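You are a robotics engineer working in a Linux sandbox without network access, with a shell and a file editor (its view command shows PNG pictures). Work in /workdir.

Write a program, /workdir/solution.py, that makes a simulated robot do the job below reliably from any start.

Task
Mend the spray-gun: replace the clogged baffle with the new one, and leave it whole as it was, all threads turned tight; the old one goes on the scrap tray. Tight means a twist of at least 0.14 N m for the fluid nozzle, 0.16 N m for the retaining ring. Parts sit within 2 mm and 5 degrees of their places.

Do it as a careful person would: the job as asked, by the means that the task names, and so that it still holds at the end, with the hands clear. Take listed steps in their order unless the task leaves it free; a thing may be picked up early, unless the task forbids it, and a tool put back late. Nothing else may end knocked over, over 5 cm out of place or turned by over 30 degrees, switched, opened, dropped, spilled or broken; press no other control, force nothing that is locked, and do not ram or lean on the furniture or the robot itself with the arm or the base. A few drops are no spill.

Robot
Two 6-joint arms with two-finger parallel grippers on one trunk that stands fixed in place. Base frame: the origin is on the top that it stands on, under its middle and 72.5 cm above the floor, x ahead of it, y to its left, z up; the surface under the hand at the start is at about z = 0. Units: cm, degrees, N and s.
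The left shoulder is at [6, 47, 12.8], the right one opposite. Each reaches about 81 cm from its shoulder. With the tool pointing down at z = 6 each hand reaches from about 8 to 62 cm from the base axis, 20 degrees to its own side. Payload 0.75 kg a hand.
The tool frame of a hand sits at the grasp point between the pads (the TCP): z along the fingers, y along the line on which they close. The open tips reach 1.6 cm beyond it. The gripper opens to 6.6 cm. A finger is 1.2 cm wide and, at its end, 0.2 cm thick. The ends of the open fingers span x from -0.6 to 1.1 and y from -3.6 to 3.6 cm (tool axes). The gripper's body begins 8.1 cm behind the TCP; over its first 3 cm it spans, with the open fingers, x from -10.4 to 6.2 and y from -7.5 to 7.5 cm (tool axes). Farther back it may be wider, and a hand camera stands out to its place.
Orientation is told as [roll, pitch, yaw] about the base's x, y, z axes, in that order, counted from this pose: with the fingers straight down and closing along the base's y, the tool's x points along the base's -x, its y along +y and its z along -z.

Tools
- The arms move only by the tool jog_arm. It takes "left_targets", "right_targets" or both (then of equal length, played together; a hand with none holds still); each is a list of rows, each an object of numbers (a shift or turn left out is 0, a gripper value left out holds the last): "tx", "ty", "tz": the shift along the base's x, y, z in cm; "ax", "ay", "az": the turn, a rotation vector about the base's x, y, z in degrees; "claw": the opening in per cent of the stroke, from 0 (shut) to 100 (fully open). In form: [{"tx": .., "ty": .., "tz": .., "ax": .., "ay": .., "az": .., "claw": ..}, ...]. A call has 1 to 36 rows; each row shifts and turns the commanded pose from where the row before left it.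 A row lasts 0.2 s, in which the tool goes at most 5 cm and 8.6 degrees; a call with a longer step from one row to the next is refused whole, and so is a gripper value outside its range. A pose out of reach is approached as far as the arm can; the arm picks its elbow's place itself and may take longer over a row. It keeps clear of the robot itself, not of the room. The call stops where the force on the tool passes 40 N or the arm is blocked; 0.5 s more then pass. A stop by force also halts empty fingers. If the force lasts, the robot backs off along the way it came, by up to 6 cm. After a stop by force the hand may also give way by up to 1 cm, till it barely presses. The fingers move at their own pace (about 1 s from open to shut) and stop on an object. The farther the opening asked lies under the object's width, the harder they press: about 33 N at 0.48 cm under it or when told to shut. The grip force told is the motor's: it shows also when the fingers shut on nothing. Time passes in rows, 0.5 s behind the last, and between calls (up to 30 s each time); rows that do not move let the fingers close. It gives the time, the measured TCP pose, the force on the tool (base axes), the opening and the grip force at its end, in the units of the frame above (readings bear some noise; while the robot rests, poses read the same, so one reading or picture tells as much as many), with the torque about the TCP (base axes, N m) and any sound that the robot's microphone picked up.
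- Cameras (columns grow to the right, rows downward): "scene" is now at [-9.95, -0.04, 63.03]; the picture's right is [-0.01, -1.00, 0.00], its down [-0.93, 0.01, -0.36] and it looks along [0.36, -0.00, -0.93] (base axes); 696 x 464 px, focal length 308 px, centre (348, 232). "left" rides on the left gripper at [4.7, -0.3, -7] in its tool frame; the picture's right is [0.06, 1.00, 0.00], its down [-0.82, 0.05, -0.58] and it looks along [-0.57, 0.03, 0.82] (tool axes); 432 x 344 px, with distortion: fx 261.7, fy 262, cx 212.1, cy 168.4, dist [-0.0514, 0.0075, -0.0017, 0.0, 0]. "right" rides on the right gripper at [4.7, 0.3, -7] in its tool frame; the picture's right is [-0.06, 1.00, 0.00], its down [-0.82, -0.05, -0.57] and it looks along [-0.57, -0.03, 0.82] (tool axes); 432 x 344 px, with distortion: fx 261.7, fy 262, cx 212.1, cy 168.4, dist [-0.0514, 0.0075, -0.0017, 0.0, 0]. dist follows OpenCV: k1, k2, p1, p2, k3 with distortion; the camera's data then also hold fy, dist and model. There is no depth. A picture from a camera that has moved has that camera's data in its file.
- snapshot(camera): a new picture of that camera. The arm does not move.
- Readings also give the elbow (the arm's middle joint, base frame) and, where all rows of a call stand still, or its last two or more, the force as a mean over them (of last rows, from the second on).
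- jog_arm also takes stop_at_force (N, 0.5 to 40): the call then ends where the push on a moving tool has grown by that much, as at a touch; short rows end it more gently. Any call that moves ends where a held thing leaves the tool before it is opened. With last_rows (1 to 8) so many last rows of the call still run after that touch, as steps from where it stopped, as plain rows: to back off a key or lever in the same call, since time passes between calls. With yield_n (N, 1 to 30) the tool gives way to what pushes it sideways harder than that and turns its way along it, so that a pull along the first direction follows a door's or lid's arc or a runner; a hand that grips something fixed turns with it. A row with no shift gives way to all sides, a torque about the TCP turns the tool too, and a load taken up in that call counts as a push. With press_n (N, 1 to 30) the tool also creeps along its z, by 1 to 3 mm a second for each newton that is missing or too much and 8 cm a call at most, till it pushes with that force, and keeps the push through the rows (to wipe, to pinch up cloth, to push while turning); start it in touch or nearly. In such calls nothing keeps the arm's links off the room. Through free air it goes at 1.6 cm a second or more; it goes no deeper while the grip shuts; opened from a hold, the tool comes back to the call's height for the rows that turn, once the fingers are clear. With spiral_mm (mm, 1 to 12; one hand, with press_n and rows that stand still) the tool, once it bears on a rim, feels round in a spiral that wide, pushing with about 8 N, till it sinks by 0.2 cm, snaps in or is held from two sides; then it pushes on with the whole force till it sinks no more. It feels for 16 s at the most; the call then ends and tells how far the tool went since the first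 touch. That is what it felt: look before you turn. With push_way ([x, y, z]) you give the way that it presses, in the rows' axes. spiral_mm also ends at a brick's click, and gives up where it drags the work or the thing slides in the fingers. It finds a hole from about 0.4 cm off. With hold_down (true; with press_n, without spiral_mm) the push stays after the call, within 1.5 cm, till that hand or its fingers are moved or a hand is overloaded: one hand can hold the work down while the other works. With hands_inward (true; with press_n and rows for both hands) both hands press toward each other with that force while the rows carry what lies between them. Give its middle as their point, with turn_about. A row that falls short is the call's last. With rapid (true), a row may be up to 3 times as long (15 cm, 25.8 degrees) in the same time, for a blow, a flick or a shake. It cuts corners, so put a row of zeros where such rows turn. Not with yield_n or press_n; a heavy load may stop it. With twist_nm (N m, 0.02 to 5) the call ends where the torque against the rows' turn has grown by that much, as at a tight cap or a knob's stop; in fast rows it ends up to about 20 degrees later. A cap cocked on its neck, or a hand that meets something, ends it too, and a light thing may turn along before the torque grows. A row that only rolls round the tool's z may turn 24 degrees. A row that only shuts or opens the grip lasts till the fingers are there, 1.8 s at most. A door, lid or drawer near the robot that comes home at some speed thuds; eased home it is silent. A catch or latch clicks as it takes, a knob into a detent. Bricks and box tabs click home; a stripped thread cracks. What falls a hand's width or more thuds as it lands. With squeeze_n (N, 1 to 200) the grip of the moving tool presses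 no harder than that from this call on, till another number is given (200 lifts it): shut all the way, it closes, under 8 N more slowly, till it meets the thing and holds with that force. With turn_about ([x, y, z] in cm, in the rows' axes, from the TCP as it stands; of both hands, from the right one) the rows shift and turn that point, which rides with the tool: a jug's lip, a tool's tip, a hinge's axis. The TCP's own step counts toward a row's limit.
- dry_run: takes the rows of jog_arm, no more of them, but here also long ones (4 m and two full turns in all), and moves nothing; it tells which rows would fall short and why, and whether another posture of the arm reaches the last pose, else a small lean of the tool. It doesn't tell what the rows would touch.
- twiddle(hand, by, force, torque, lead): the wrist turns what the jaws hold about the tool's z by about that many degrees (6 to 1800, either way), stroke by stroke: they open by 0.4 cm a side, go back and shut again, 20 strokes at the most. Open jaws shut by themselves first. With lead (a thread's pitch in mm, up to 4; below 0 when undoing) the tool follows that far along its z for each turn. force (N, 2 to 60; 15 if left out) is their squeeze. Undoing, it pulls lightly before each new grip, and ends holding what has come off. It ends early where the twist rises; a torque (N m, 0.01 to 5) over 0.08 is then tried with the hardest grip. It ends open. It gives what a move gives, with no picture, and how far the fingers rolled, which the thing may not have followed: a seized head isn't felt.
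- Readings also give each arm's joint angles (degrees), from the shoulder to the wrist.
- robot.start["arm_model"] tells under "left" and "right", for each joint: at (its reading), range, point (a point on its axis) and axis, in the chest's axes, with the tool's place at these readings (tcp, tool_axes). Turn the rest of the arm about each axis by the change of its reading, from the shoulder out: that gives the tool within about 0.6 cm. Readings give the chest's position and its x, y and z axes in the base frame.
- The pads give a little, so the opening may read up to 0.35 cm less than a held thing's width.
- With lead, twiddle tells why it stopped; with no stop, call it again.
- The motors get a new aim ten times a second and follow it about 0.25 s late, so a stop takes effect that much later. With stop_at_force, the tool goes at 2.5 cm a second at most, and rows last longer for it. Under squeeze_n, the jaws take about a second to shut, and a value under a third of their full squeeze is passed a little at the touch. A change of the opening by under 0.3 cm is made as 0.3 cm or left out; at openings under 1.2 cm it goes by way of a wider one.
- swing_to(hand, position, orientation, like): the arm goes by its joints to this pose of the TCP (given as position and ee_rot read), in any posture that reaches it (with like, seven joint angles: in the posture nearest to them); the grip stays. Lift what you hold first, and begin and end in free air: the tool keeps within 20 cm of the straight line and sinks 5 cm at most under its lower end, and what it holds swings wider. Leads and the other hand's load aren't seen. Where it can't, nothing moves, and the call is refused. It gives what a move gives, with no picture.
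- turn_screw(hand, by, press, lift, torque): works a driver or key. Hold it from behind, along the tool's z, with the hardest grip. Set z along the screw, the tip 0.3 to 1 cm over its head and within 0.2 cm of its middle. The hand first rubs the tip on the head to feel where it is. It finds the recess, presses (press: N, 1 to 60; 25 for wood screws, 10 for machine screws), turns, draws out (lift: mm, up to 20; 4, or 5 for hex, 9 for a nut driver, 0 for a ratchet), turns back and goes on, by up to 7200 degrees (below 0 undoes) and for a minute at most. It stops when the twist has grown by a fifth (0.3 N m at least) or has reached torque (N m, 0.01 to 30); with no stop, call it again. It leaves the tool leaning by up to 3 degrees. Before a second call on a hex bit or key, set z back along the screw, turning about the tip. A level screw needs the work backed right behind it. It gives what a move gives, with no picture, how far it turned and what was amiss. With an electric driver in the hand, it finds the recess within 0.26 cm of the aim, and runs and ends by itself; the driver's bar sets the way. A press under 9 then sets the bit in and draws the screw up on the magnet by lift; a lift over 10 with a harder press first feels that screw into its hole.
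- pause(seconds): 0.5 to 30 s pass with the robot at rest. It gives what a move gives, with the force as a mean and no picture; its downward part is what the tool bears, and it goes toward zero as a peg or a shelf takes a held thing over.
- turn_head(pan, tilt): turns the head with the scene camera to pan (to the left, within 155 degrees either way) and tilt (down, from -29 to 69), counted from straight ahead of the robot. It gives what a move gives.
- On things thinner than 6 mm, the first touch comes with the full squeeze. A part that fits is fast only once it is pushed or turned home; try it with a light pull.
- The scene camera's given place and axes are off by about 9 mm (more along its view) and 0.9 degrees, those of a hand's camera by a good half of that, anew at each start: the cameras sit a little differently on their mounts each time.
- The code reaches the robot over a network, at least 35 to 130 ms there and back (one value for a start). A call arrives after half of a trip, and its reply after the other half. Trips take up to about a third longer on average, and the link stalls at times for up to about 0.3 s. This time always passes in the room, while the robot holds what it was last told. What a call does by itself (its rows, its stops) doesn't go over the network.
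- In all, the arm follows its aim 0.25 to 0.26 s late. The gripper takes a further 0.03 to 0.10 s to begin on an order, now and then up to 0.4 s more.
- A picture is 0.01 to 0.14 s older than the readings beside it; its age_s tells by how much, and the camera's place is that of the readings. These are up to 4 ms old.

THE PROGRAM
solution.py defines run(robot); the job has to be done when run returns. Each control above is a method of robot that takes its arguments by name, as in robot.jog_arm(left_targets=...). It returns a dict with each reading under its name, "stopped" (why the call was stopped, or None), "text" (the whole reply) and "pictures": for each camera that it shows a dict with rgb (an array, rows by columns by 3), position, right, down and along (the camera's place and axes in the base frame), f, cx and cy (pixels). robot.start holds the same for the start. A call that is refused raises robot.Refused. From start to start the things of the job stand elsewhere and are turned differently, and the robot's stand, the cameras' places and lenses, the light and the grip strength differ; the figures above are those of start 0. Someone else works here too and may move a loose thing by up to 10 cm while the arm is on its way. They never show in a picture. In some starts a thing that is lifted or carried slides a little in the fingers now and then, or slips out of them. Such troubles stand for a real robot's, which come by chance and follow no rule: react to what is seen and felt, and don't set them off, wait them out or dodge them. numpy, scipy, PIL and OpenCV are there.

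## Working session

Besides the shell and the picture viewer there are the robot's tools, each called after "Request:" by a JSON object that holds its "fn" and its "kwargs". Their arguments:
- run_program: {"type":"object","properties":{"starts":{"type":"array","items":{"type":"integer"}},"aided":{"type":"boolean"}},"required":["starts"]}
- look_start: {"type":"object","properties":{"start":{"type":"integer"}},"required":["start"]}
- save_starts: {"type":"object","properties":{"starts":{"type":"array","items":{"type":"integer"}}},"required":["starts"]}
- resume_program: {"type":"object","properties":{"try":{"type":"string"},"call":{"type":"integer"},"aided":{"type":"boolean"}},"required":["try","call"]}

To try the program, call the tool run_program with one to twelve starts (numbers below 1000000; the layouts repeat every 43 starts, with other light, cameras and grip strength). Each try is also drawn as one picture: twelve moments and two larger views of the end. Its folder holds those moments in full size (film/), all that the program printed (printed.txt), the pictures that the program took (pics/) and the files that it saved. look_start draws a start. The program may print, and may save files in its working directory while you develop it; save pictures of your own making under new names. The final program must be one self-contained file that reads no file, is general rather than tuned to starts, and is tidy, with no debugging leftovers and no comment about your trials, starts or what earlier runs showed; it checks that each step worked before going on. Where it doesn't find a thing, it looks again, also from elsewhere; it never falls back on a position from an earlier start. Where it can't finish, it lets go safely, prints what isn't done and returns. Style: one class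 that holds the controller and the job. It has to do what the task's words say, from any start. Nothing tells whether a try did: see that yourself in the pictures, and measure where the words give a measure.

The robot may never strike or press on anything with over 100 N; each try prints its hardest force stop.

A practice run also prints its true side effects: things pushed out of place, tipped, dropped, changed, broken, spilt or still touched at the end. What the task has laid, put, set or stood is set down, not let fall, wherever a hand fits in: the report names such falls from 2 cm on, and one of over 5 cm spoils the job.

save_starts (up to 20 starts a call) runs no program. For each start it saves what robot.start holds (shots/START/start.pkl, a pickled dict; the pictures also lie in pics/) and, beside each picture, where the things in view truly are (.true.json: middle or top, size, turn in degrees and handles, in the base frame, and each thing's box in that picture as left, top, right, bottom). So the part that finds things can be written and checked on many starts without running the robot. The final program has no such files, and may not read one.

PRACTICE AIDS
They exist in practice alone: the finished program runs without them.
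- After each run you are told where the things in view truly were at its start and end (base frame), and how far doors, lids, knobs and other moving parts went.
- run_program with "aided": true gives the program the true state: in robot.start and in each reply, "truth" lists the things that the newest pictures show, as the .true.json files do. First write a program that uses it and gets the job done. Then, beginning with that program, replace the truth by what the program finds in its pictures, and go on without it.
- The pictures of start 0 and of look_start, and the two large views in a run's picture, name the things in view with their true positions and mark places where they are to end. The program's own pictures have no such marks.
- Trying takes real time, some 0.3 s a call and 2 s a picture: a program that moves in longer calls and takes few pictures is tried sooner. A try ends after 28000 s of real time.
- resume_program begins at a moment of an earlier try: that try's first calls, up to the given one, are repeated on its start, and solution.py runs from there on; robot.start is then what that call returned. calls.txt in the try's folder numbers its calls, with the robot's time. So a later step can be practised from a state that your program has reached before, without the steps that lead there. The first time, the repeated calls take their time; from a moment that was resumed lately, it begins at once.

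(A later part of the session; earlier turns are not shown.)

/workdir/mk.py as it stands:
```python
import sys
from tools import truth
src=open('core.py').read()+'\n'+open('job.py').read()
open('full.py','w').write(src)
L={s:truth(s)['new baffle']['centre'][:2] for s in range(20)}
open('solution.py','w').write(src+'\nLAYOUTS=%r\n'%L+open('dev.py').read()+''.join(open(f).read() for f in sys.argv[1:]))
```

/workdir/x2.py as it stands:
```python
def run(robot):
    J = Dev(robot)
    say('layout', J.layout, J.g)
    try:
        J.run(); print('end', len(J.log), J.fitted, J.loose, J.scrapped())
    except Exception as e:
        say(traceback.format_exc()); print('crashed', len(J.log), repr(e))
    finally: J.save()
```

```bash
cd /workdir && ls && wc -l core.py job.py dev.py x2.py x3.py mk.py && cat core.py
```

```text
an1.py
an2.py
an3.py
an4.py
an5.py
an6.py
ba.py
base.py
core.py
core_old.py
core_v2.py
core_v3.py
core_v4.py
core_v5.py
core_v6.py
core_v7.py
dev.py
dtools.py
e1.py
e2.py
e3.py
e4.py
fall.py
fg.py
fitf.py
fitg.py
fitg2.py
fn.py
fp.py
full.py
job.py
job_v1.py
job_v2.py
job_v3.py
job_v4.py
job_v5.py
log.txt
m0.py
mk.py
pics
runs
shots
solution.py
start0
t1.py
t10.py
t11.py
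t12.py
t13.py
t14.py
t15.py
t16.py
t17.py
t18.py
t19.py
t2.py
t20.py
t21.py
t22.py
t23.py
t24.py
t25.py
t26.py
t3.py
t4.py
t5.py
t6.py
t7.py
t8.py
t9.py
tmp
tools.py
vis.py
x1.py
x2.py
x3.py
  515 core.py
  823 job.py
   87 dev.py
    8 x2.py
   34 x3.py
    6 mk.py
 1473 total
from contextlib import suppress
from types import SimpleNamespace as Record

import cv2
import numpy as np
from numpy.linalg import inv, norm, solve
from scipy.spatial.transform import Rotation

DOWN = np.diag([-1.0, 1.0, -1.0])
JOINTS = [0, 1, 3, 4, 5, 6]
STROKE = 6.6
TIP = 1.6
PLAY = np.array([0.12, 1.0, 0.2, 0.15, 0.25, 0.15])
SCATTER = np.array([0.06, 0.15, 0.1, 0.1, 0.1, 0.15])
SLACK = np.array([0.15, 0.15, 0.2, 0.5, 0.5, 0.5])
JITTER = np.array([0.02, 0.02, 0.02, 0.08, 0.08, 0.08])

# Pictures are balanced on the wooden top and split into lightness, redness and yellowness.
WOOD = np.float32([0.78, 0.64, 0.49])
OPPONENT = np.float32([[1 / 3, 2, 0], [1 / 3, -2, 2], [1 / 3, 0, -2]])

# How these three change on leaving a solid across its outline.
ANY = (0, 0, 0)
LIGHT = (-1, 0, 0)
DARK = (1, 0, 0)
GREY = (0.7, 0.5, 0.5)
WHITE = (-0.6, 0.55, 0.6)
BRASS = (-0.3, -0.2, -0.93)
SHINY = (-0.7, 0, -0.7)
RED = (0, -1, 0)

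# seat, entry: the height of a part's foot when it is home, and where it first meets the gun.
# grasp: the height of the TCP over that foot. colour: lightness, and redness and yellowness for each lightness.
# tilts: how it can come to rest after a fall. waist: where on its axis it is taken then.
PARTS = {
    "retaining ring": Record(width=4.75, height=3.9, seat=10.8, entry=15.0, grasp=2.5, colour=(0.48, 0.08, 0.03),
                             bore=2.05, tilts=(90, 180), waist=2.0, pitch=0.2, twist=0.38),
    "air cap": Record(width=3.06, height=3.0, seat=13.8, entry=15.3, grasp=2.7, colour=(0.65, 0.04, 0.04),
                      bore=1.25, tilts=(97, 180), waist=1.5, pitch=0),
    "fluid nozzle": Record(width=2.16, height=2.1, seat=13.8, entry=14.7, grasp=2.0, colour=(0.7, 0.33, 0.65),
                           bore=0.52, tilts=(90, 130), waist=0.55, pitch=0.13, twist=0.33),
    "seal ring": Record(width=3.1, height=0.8, seat=13.0, entry=14.7, grasp=1.9, colour=(0.67, 0.92, 0.46),
                        bore=0.52, tilts=(90,), waist=0.4, pitch=0),
    "clogged baffle": Record(width=3.4, height=1.2, seat=11.8, entry=14.7, grasp=2.0, colour=(0.48, -0.1, -0.3),
                             bore=0.52, tilts=(90,), waist=0.6, pitch=0),
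    "new baffle": Record(width=3.4, height=1.2, seat=11.8, entry=14.7, grasp=2.0, colour=(0.9, 0.05, 0.04),
                         bore=0.52, tilts=(90,), waist=0.6, pitch=0),
}
RING, CAP, NOZZLE, SEAL, OLD, NEW = PARTS
AHEAD = 55
TABLE = np.stack(np.meshgrid(np.arange(-15, AHEAD, 0.25), np.arange(-50, 55, 0.25), [0.0], indexing="ij"), -1)[:, :, 0]
OVERHEAD = 21.5
HEAD_POSES = (0, 69), (25, 62), (-25, 62), (0, 52)


class SprayGunJob:
    @staticmethod
    def rigid(x=(0, 0, 0), turn=(0, 0, 0)):
        T = np.eye(4)
        T[:3, :3] = cv2.Rodrigues(np.radians(np.array(turn, float)))[0]
        T[:3, 3] = x
        return T

    def step(self, x):
        return self.rigid(x[:3], x[3:])

    @staticmethod
    def unstep(T):
        return np.r_[T[:3, 3], Rotation.from_matrix(T[:3, :3]).as_rotvec(degrees=True)]

    @staticmethod
    def frame(R, x):
        U, _, V = np.linalg.svd(R)
        T = np.eye(4)
        T[:3, :3], T[:3, 3] = U @ V, x
        return T

    @staticmethod
    def apply(T, X):
        return X @ T[:3, :3].T + T[:3, 3]

    def gap_between(self, A, B):
        """Shift and turn, in fixed axes, that lead from pose A to pose B."""
        turn = Rotation.from_matrix(B[:3, :3] @ A[:3, :3].T).as_rotvec(degrees=True)
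        return np.r_[B[:3, 3] - A[:3, 3], turn]

    def moved(self, T, x):
        out = self.rigid(turn=x[3:]) @ T
        out[:3, 3] = T[:3, 3] + x[:3]
        return out

    def upright(self, x, yaw, lean=0):
        return self.rigid(x, (0, 0, yaw)) @ self.rigid(turn=(0, -lean, 0)) @ self.frame(DOWN, (0, 0, 0))

    # shapes
    @staticmethod
    def lathe(*circles, at=(0, 0), n=40):
        a = np.arange(n) * 2 * np.pi / n
        return np.vstack([np.c_[at[0] + r * np.cos(a), at[1] + r * np.sin(a), np.full(n, z)] for r, z in circles])

    @staticmethod
    def box(xs, ys, zs):
        return np.array([(x, y, z) for x in xs for y in ys for z in zs], float)

    @staticmethod
    def rod(a, b, r, n=20, phase=0):
        a, b = np.array(a, float), np.array(b, float)
        side = np.cross(b - a, (0, 0, 1)) / norm((b - a)[:2])
        t = np.arange(n) * 2 * np.pi / n + phase
        rim = r * (np.outer(np.cos(t), side) + np.outer(np.sin(t), np.cross(side, b - a) / norm(b - a)))
        return np.vstack([a + rim, b + rim])

    def shape(self, name):
        """A part as convex solids, each with the look of its outline against the table."""
        lathe = self.lathe
        if name == RING:
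            return [(lathe((2.32, 0), (2.41, 0.9), (2.41, 3.14), (2.2, 3.87)), GREY), (lathe((1.56, 3.9)), ANY)]
        if name == CAP:
            horns = [(self.box((-0.43, 0.43), (0.98 * s, 1.31 * s), (2, 3)), ANY) for s in (-1, 1)]
            return [(lathe((1.74, 0), (1.74, 0.38)), ANY), (lathe((1.55, 0.4), (1.55, 1.95)), ANY),
                    (lathe((0.5, 2.1)), ANY)] + horns
        if name == NOZZLE:
            return [(lathe((1.09, 0), (1.09, 1.03)), BRASS), (lathe((1.12, 1.03)), SHINY),
                    (lathe((0.605, 1.29), (0.12, 2.12)), ANY), (lathe((0.12, 2.12), n=12), DARK)]
        if name == SEAL:
            return [(lathe((1.56, 0), (1.56, 0.77)), RED), (lathe((0.53, 0.73)), ANY)]
        if name == OLD:
            return [(lathe((1.7, 0), (1.7, 1.19)), GREY), (lathe((0.55, 1.15)), ANY)]
        holes = [(lathe((0.16, 1.2), at=at, n=12), DARK) for at in lathe((1.2, 0), n=8)]
        return [(lathe((1.71, 0), (1.71, 1.2)), WHITE), (lathe((1.71, 1.2)), LIGHT), (lathe((0.52, 1.2)), DARK)] + holes

    def resting(self, name, tilt):
        """A part's pose as it rests at this tilt, with its waist over the origin and its top toward x."""
        T = self.rigid(turn=(0, tilt, 0)) @ self.rigid((0, 0, -PARTS[name].waist))
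        T[2, 3] -= min(self.apply(T, X)[:, 2].min() for X, _ in self.shape(name))
        return T

    def gun(self):
        """The gun with the parts that are on it. What has been put back loosely only hides what is behind it."""
        lathe, box, rod, on = self.lathe, self.box, self.rod, self.fitted
        solids = [(box((-5.03, 5.03), (-13.56, 4.51), (0, 0.63)), GREY)]
        solids += [(lathe((0.525, 0.82), at=(x, y), n=12), LIGHT) for x in (-3.84, 3.84) for y in (3.21, -12.31)]
        solids += [(box((-3, 3), (-9.9, -4), (0.8, 7)), None), (box((-3.8, 3.8), (-7.6, -6.2), (1, 2.6)), None),
                   (rod((0, -13.17, 3.16), (0, -15.38, 2.73), 0.77), BRASS),
                   (rod((0, -1.6, 6.5), (0, -12.8, 3.9), 1.7, 4, np.pi / 4), None),
                   (rod((-1.7, 0, 5.9), (-3, 0, 5.9), 0.76), BRASS), (lathe((1.1, 1.4), (1.65, 3.5), (1.65, 9)), None),
                   (rod((0, 3.61, 6.83), (0, 4.57, 6.24), 0.97, 6), BRASS),
                   (rod((0, 1.5, 8.44), (0, 3.5, 6.88), 0.757), LIGHT), (lathe((2.05, 9.6), (2.05, 10.7)), None)]
        if RING in on:
            solids += [(lathe((2.25, 10.8), (2.27, 13.9), (2.15, 14.75)), DARK)]
        else:
            top = 13.8 if SEAL in on else 13.0 if on else 11.8
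            solids += [(lathe((2.055, 10.73), (1.89, 11.8)), LIGHT)]
            solids += [(lathe((1.71, 11.8), (1.71, 13)), ANY if OLD in on else None)] * bool(on)
            solids += [(lathe((1.56, 13), (1.56, 13.8)), RED if OLD in on else None)] * (SEAL in on)
            if NOZZLE in on:
                solids += [(lathe((1.08, 13.8), (1.08, 14.9)), ANY), (lathe((0.6, 15.1), (0.1, 15.9)), None)]
            else:
                solids += [(lathe((0.495, top), (0.495, 14.7)), (-0.3, 0.8, -0.5) if SEAL in on else BRASS)]
            solids += [(lathe((1.78, 13.8), (1.78, 14.2)), None)] * (CAP in on)
        if CAP in on:
            solids += [(lathe((1.53, 14.6), (1.53, 15.9)), None), (lathe((1.534, 15.9)), LIGHT), (lathe((0.48, 15.97)), DARK)]
            solids += [(box((-0.43, 0.43), (0.9 * s, 1.35 * s), (15.9, 16.8)), None) for s in (-1, 1)]
        return solids

    def placed(self, T, solids):
        return [(self.apply(T, X), edge) for X, edge in solids]

    @staticmethod
    def fingers(gap, whole=True):
        tip = [(-0.05, 0, TIP), (0.93, 0, TIP), (0.93, 0.19, TIP), (1.55, 1.49, -1.4), (-1.47, 0.4, -2.4)]
        root = [(-2.9, 0.8, -6.4), (2.3, 4, -2.5), (2.3, 0.8, -5), (-2.6, 4, -5)]
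        X = np.array(tip + root * whole) + (0, gap / 2, 0)
        return [X, X * (1, -1, 1)]

    # arms
    def __init__(self, robot):
        self.robot, self.now = robot, robot.start
        self.random = np.random.default_rng(0)
        self.world = np.eye(4)
        self.gun_place, self.scene_error = np.eye(4), np.eye(4)
        self.fitted, self.lying, self.fallen, self.vacant = [OLD, SEAL, NOZZLE, CAP, RING], {}, {}, []
        self.tray, self.leaflet = None, None
        self.undone, self.turns, self.loose, self.misses = 0, {}, False, 0
        self.left, self.right = self.new_arm("left"), self.new_arm("right")

    def new_arm(self, name):
        model, chest = self.now["arm_model"][name], np.array(self.now["chest position"])
        axes = np.array(model["axis"])[JOINTS]
        arm = Record(name=name, at=np.array(model["at"])[JOINTS], points=np.array(model["point"])[JOINTS] + chest,
                     axes=axes / norm(axes, axis=1)[:, None], limits=np.array(model["range"])[JOINTS],
                     tcp=self.frame(np.array(model["tool_axes"]).T, model["tcp"] + chest),
                     lag=np.r_[np.zeros(12), PLAY], side=np.ones(6), held=None, hold=np.eye(4),
                     hand=1 if name == "left" else -1,
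                     lag_cov=np.diag(np.r_[0.5, 0.5, 0.5, 0.1, 0.1, 0.1, 0.1, 0.5, 0.3, 0.1, 0.2, 0.1, 0.15 * PLAY] ** 2),
                     seen_at=np.zeros(3), centred=False, cal=np.zeros(18),
                     cov=np.diag(np.r_[1, 1, 1, 2.5, 2.5, 3.5, 1.5, 1.5, 0.2, 0.3, 0.3, 2, SLACK] ** 2))
        roll, pitch, yaw = 5 * np.round(np.array(self.now[name + "_ee_rot"]) / 5)
        arm.command = self.upright(self.now[name + "_position"], yaw, -pitch)
        arm.given_mount = inv(self.reading(arm)) @ self.camera_pose(self.now["pictures"][name])
        arm.mount = arm.given_mount
        return arm

    def reading(self, arm):
        turn = Rotation.from_euler("xyz", self.now[arm.name + "_ee_rot"], degrees=True).as_matrix()
        return self.frame(turn @ DOWN, self.now[arm.name + "_position"])

    def opening(self, arm):
        return self.now[arm.name + "_finger_gap"]

    def forward(self, arm, q):
        T, axes, points = np.eye(4), [], []
        for axis, point, angle in zip(arm.axes, arm.points, q - arm.at):
            axes.append(T[:3, :3] @ axis)
            points.append(self.apply(T, point))
            turn = self.rigid(turn=axis * angle)
            turn[:3, 3] = point - turn[:3, :3] @ point
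            T = T @ turn
        T, axes = T @ arm.tcp, np.array(axes)
        return T, np.r_[np.radians(np.cross(axes, T[:3, 3] - points)).T, axes.T], points

    def inverse(self, arm, T, q):
        for _ in range(40):
            now, J, _ = self.forward(arm, q)
            error = self.gap_between(now, T)
            if norm(error) < 1e-3:
                return q
            change = solve(J.T @ J + 1e-5 * np.eye(6), J.T @ error)
            q = q + change / max(1, np.abs(change).max() / 20)
        return None

    def joints(self, arm, T=None):
        q = np.array(self.now[arm.name + "_joint angles"])[JOINTS]
        return self.inverse(arm, self.reading(arm) if T is None else T, q)

    def tool(self, arm, q=None, cal=None):
        """True pose of the tool in the gun's frame."""
        q, cal = self.joints(arm) if q is None else q, arm.cal if cal is None else cal
        return self.moved(self.step(cal[6:12]) @ self.world @ self.forward(arm, q + cal[:6])[0], cal[12:])

    def joints_for(self, arm, poses):
        """Joint angles that lead from where the arm is through these true poses, or None."""
        path = [self.joints(arm) + arm.cal[:6]]
        for T in poses:
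            path.append(self.inverse(arm, inv(self.step(arm.cal[6:12]) @ self.world) @ self.moved(T, -arm.cal[12:]), path[-1]))
            if path[-1] is None:
                return None
        path = np.array(path[1:]) - arm.cal[:6]
        spare = np.minimum(path - arm.limits[:, 0], arm.limits[:, 1] - path)
        return path if spare.min() > 1 and spare[:, 2].min() > 16 else None

    def call(self, name, **arguments):
        reply = getattr(self.robot, name)(**arguments)
        if "left_position" in reply:
            self.now = reply
        return reply

    def forget_lag(self, arm):
        arm.command, arm.lag[:6] = self.reading(arm), 0
        arm.lag_cov[:6], arm.lag_cov[:, :6] = 0, 0
        arm.lag_cov[:6, :6] = np.eye(6) * 0.3 ** 2

    def send(self, arm, poses, gap=None, **options):
        rows = []
        for T in poses:
            d = self.gap_between(arm.command, T)
            n = int(max(1, np.ceil(norm(d[:3]) / 4.9), np.ceil(norm(d[3:]) / 8.5)))
            rows += [dict(zip(("tx", "ty", "tz", "ax", "ay", "az"), (d / n).tolist())) for _ in range(n)]
            arm.command = T
        if gap is not None:
            rows[0]["claw"] = float(np.clip(100 * gap / STROKE, 0, 100))
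        for i in range(0, len(rows), 36):
            reply = self.call("jog_arm", **{arm.name + "_targets": rows[i:i + 36]}, **options)
            if reply["stopped"]:
                self.forget_lag(arm)
                break
        return reply["stopped"]

    def lag_terms(self, arm, q, side):
        """How the joints' lag depends on: a shift and a turn of the command, their sag, and their friction."""
        T, J, _ = self.forward(arm, q)
        back = inv(J)
        return np.c_[back[:, :3], back[:, 3:] @ T[:3, :3], np.eye(6), np.diag(side)]

    def drive(self, arm, path, gap=None, free=True, slack=False, **options):
        """Runs through joint angles, leading each joint by its lag, which free moves teach."""
        start = turned_at = self.joints(arm)
        idle = np.abs(np.array(path) - start).max(axis=0) < 0.03
        effort = np.where(idle, 0.5, 1) * (1, not slack, not slack, 1, 1, 1)
        before, poses = self.reading(arm), []
        for q in path:
            going = np.abs(q - turned_at) >= 0.03
            arm.side, turned_at = np.where(going, np.sign(q - turned_at), arm.side), np.where(going, q, turned_at)
            H = self.lag_terms(arm, q, arm.side * effort)
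            poses.append(self.forward(arm, q + H @ arm.lag)[0])
        stopped = self.send(arm, poses, gap, **options)
        d = self.gap_between(before, self.reading(arm))
        far = min(1, norm(d[:3]) / 30 + norm(d[3:]) / 300)
        arm.lag_cov += np.diag(np.repeat([0.03 ** 2 + 0.3 ** 2 * far, 1e-4, 1e-4 + 0.2 ** 2 * far, 0], (3, 3, 6, 6)))
        if stopped and not options.keys() & {"stop_at_force", "twist_nm"}:
            raise RuntimeError("the arm was stopped: %s" % stopped)
        if free and not stopped:
            now = self.joints(arm)
            stuck = (effort < 1) | ((np.abs(now - start) < 0.06) & (arm.side * (q - now) < 0))
            noise = np.diag((0.14 + 2 * PLAY * stuck) ** 2)
            gain = arm.lag_cov @ H.T @ inv(H @ arm.lag_cov @ H.T + noise)
            arm.lag = arm.lag + gain @ (q - now)
            arm.lag_cov -= gain @ H @ arm.lag_cov
        return stopped

    def follow(self, arm, poses, gap=None, **options):
        path = self.joints_for(arm, poses)
        if path is None:
            raise RuntimeError("a place is out of reach")
        return self.drive(arm, path, gap, **options)

    @staticmethod
    def yaw_of(T, middle=0):
        return (np.degrees(np.arctan2(-T[0, 1], T[1, 1])) - middle + 180) % 360 - 180 + middle

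    def route(self, arm, goals, pace=3.0):
        """Straight lines from the tool through the goals, easing into each; the wrist turns within its range."""
        poses = [self.tool(arm)]
        for B in goals:
            A = poses[-1]
            swing = self.yaw_of(B, -65 * arm.hand) - self.yaw_of(A, -65 * arm.hand)
            d = self.gap_between(self.moved(A, np.r_[0, 0, 0, 0, 0, swing]), B)
            d[3:] = self.rigid(turn=(0, 0, -swing))[:3, :3] @ d[3:]
            n = int(max(1, np.ceil(norm(d[:3]) / pace), np.ceil(np.hypot(norm(d[3:]), swing) / 7)))
            share = np.linspace(0, 1, n + 1 + (n > 2))[1:]
            for s in 0.6 * share + 0.4 * np.sin(share * np.pi / 2):
                poses.append(self.moved(self.moved(A, d * s), np.r_[0, 0, 0, 0, 0, swing * s]))
        return poses[1:]

    def go(self, arm, *goals, pace=3.0, gap=None, **options):
        return self.follow(arm, self.route(arm, goals, pace), gap, **options)

    def trim(self, arm, goal, across=0.04, height=0.08, tilt=0.5):
        """Settles at a pose with the joints that serve best; each one that is moved brings its own scatter."""
        scale = np.array([across, across, height, tilt, tilt, 1.2])
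        for _ in range(12):
            q = self.joints(arm)
            miss = self.gap_between(self.tool(arm, q), goal) / scale
            if np.abs(miss).max() < 1:
                return True
            J = np.kron(np.eye(2), self.world[:3, :3]) @ self.forward(arm, q)[1] / scale[:, None]
            options = []
            for used in np.array(list(np.ndindex(*[2] * 6))[1:], bool):
                change = np.zeros(6)
                change[used] = np.linalg.lstsq(J[:, used], miss, rcond=None)[0]
                scatter = SCATTER * used * np.where(change * arm.side < 0, 1.3, 1)
                options.append((norm(miss - J @ change) ** 2 + 0.6 * norm(J * scatter) ** 2, change))
            self.drive(arm, [q + min(options, key=lambda o: o[0])[1]])
        return False

    def grip(self, arm, gap, **options):
        self.send(arm, [arm.command], gap, **options)
        return self.opening(arm)

    # seeing
    def camera_pose(self, picture):
        return self.frame(np.array([picture[k] for k in ("right", "down", "along")]).T, picture["position"])

    @staticmethod
    def balanced(rgb):
        pixels = rgb[::3, ::3].reshape(-1, 3).astype(np.float32)
        red, green, blue = pixels.T
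        warm = pixels[(red > 1.12 * blue) & (red < 1.6 * green) & (green > 60)]
        image = np.sqrt(rgb * (WOOD / np.median(warm if len(warm) > 200 else pixels + 1, axis=0))) @ OPPONENT
        return np.dstack([cv2.GaussianBlur(image[..., i], (0, 0), blur) for i, blur in enumerate((0.6, 0.9, 0.9))])

    def view(self, picture):
        rgb = picture["rgb"]
        return Record(rgb=rgb, image=self.balanced(rgb),
                      focal=np.array([picture["f"], picture.get("fy", picture["f"])]),
                      centre=np.array([picture["cx"], picture["cy"]]), dist=picture.get("dist", np.zeros(5)),
                      given=self.camera_pose(picture), size=np.array(rgb.shape[1::-1]),
                      blocked=np.zeros(rgb.shape[:2], np.uint8))

    def look(self, arm):
        view = self.view(self.call("snapshot", camera=arm.name)["pictures"][arm.name])
        view.q = self.joints(arm)
        view.pose = self.tool(arm, view.q) @ arm.mount
        self.block(view, [self.apply(inv(arm.mount), X) for X in self.fingers(self.opening(arm))])
        return view

    @staticmethod
    def project(view, X):
        p = X[..., :2] / np.maximum(X[..., 2:], 0.3)
        x, y = p[..., 0], p[..., 1]
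        k1, k2, p1, p2, k3 = view.dist
        r = np.minimum(x * x + y * y, 2)
        gain = 1 + r * (k1 + r * (k2 + r * k3))
        bent = np.stack([x * gain + 2 * p1 * x * y + p2 * (r + 2 * x * x),
                         y * gain + 2 * p2 * x * y + p1 * (r + 2 * y * y)], -1)
        return bent * view.focal + view.centre

    def cover(self, view, mask, X, margin=4):
        """Paints a convex solid, given in the camera's frame, and tells the corners of its outline."""
        uv = np.clip(self.project(view, X), -20000, 20000).astype(np.float32)
        rim = cv2.convexHull(uv, returnPoints=False).ravel()
        polygon = np.round(uv[rim]).astype(np.int32)
        cv2.fillConvexPoly(mask, polygon, 1)
        cv2.polylines(mask, [polygon], True, 1, margin)
        return np.r_[rim, rim[0]], uv

    def block(self, view, solids, margin=5):
        """Marks what convex solids hide, as far as they are in front of the camera."""
        for X in solids:
            front, back = X[X[:, 2] > 1.5][:, None], X[X[:, 2] <= 1.5]
            cut = front + (back - front) * (front[..., 2:] - 1.5) / (front[..., 2:] - back[:, 2:])
            if len(front):
                self.cover(view, view.blocked, np.hstack([front, cut]).reshape(-1, 3), margin)

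    def outline(self, view, solids, pose, spacing=4.0, blocked=True):
        """Visible points on the rims of convex solids, which are listed from back to front."""
        covered = view.blocked * np.uint8(blocked)
        found = [np.zeros((0, 9))]
        for X, edge in solids[::-1]:
            hidden = covered.copy()
            rim, uv = self.cover(view, covered, self.apply(pose, X))
            along = np.r_[0, np.cumsum(norm(np.diff(uv[rim], axis=0), axis=1) + 1e-6)]
            if along[-1] < 10:
                covered = hidden
            elif edge is not None:
                n = max(8, int(along[-1] / spacing))
                s = (np.arange(n) + 0.5) * along[-1] / n
                k = np.searchsorted(along, s) - 1
                A, B = X[rim[k]], X[rim[k + 1]]
                P = A + (B - A) * ((s - along[k]) / (along[k + 1] - along[k]))[:, None]
                at = np.round(self.project(view, self.apply(pose, P))).astype(int)
                keep = np.all((at > 3) & (at < view.size - 4), axis=1)
                keep[keep] = hidden[at[keep, 1], at[keep, 0]] == 0
                found.append(np.c_[P, (B - A) / norm(B - A, axis=1)[:, None], np.tile(edge, (n, 1))][keep])
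        return np.vstack(found)

    def normals(self, view, marks, pose):
        X = self.apply(pose, marks[:, :3])
        uv = self.project(view, X)
        tangent = self.project(view, X + 0.01 * marks[:, 3:6] @ pose[:3, :3].T) - uv
        tangent /= norm(tangent, axis=1)[:, None] + 1e-12
        return X, uv, tangent, tangent[:, ::-1] * (1, -1)

    def edges(self, view, marks, pose, reach):
        """For each outline point: its normal in the picture, the way to the best edge, and that edge's strength."""
        X, uv, tangent, normal = self.normals(view, marks, pose)
        s = np.arange(-reach - 1, reach + 1.01, 0.5)
        rays = uv[:, None] + s[:, None] * normal[:, None]
        profile = sum(cv2.remap(view.image, (rays + o * tangent[:, None]).astype(np.float32), None, cv2.INTER_LINEAR,
                                borderMode=cv2.BORDER_REPLICATE) for o in (-1, 0, 1)) / 3
        slope, colour = profile[:, 2:] - profile[:, :-2], marks[:, None, 6:].astype(np.float32)
        e = np.where(colour.any(axis=2), (slope * colour).sum(axis=2), norm(slope, axis=2))
        before, here, after, s = e[:, :-2], e[:, 1:-1], e[:, 2:], s[2:-2]
        merit = (here > before) * (here >= after) * np.minimum(here, 0.08 + 0.3 * here) * np.exp(-(s / reach) ** 2)
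        best = np.arange(len(X)), merit.argmax(axis=1)
        a, b, c = before[best], here[best], after[best]
        strength = b * (merit[best] > 0)
        offset = s[best[1]] + np.clip(0.25 * (a - c) / np.minimum(a - 2 * b + c, -1e-9), -0.25, 0.25)
        return X, normal, offset, strength

    def align(self, view, marks, pose, x, prior, reaches):
        for reach in reaches:
            T = pose @ self.step(x)
            X, normal, offset, strength = self.edges(view, marks, T, reach)
            g = np.c_[normal, -(normal * X[:, :2]).sum(axis=1) / X[:, 2]] * (view.focal[0] / X[:, 2:]) @ pose[:3, :3]
            J = np.c_[g, np.radians(np.cross((X - T[:3, 3]) @ pose[:3, :3], g))]
            trust, change = np.clip(strength / 0.04 - 0.2, 0, 1), np.zeros(6)
            for _ in range(4):
                w = trust / (1 + ((offset - J @ change) / max(0.5, reach / 4)) ** 2)
                information = J.T @ (w[:, None] * J)
                change = solve(information + prior, J.T @ (w * offset) - prior @ x)
            x = x + change
        hits = trust * np.exp(-(offset - J @ change) ** 2)
        return x, hits.sum() / max(len(hits), 20), information

    def guesses(self, view, solids, pose, cov, count):
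        """Draws many corrections of a pose and keeps those that lay most of the outline on edges."""
        marks = self.outline(view, solids, pose, 7, blocked=False)
        if len(marks) < 8:
            return []
        _, uv, _, normal = self.normals(view, marks, pose)
        flow = np.array([self.normals(view, marks, pose @ self.step(0.01 * e))[1] - uv for e in np.eye(6)]) / 0.01
        draws = 1.3 * self.random.normal(size=(250, 200, 6)) @ np.linalg.cholesky(cov).T
        slopes = np.array([cv2.Sobel(view.image, -1, *way, scale=1 / 8) for way in ((1, 0), (0, 1))])
        slopes[:, view.blocked > 0] = 0
        total = np.zeros(draws.shape[:2])
        for i, colour in enumerate(marks[:, 6:].astype(np.float32)):
            at = (uv[i] + draws @ flow[:, i]).astype(np.float32)
            low = np.clip(at.min(axis=(0, 1)) - 3, 0, view.size - 8).astype(int)
            high = np.clip(at.max(axis=(0, 1)) + 4, low + 8, view.size).astype(int)
            slope = np.tensordot(normal[i].astype(np.float32), slopes[:, low[1]:high[1], low[0]:high[0]], 1)
            strength = slope @ colour if colour.any() else norm(slope, axis=2)
            strength = cv2.dilate(np.clip(strength / 0.05 - 0.25, 0, 1), np.ones((4, 4)))
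            total += cv2.remap(strength, at - np.float32(low), None, cv2.INTER_LINEAR)
        best = draws.reshape(-1, 6)[np.argsort(-total.ravel())[:400]]
        shifts, kept = np.tensordot(best, flow, 1), []
        while len(best) and len(kept) < count:
            kept.append(best[0])
            apart = norm(shifts - shifts[0], axis=2).mean(axis=1) > 2.5
            best, shifts = best[apart], shifts[apart]
        return kept

    def fit(self, view, solids, pose, cov, count=5):
        """Refines a pose in the camera's frame; gives the correction, the share of edges met and the information."""
        prior, results = inv(cov), [(np.zeros(6), 0, np.zeros((6, 6)))]
        for x in [np.zeros(6)] + self.guesses(view, solids, pose, cov, count):
            for spacing, reaches in ((6, (3, 3) if x.any() else (6, 4)), (3, (3, 2, 2, 2))):
                marks = self.outline(view, solids, pose @ self.step(x), spacing)
                if len(marks) < 8:
                    break
                x, score, information = self.align(view, marks, pose, x, prior, reaches)
            else:
                results.append((x, score, information))
        return max(results, key=lambda r: r[1] - 0.003 * r[0] @ prior @ r[0])
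```

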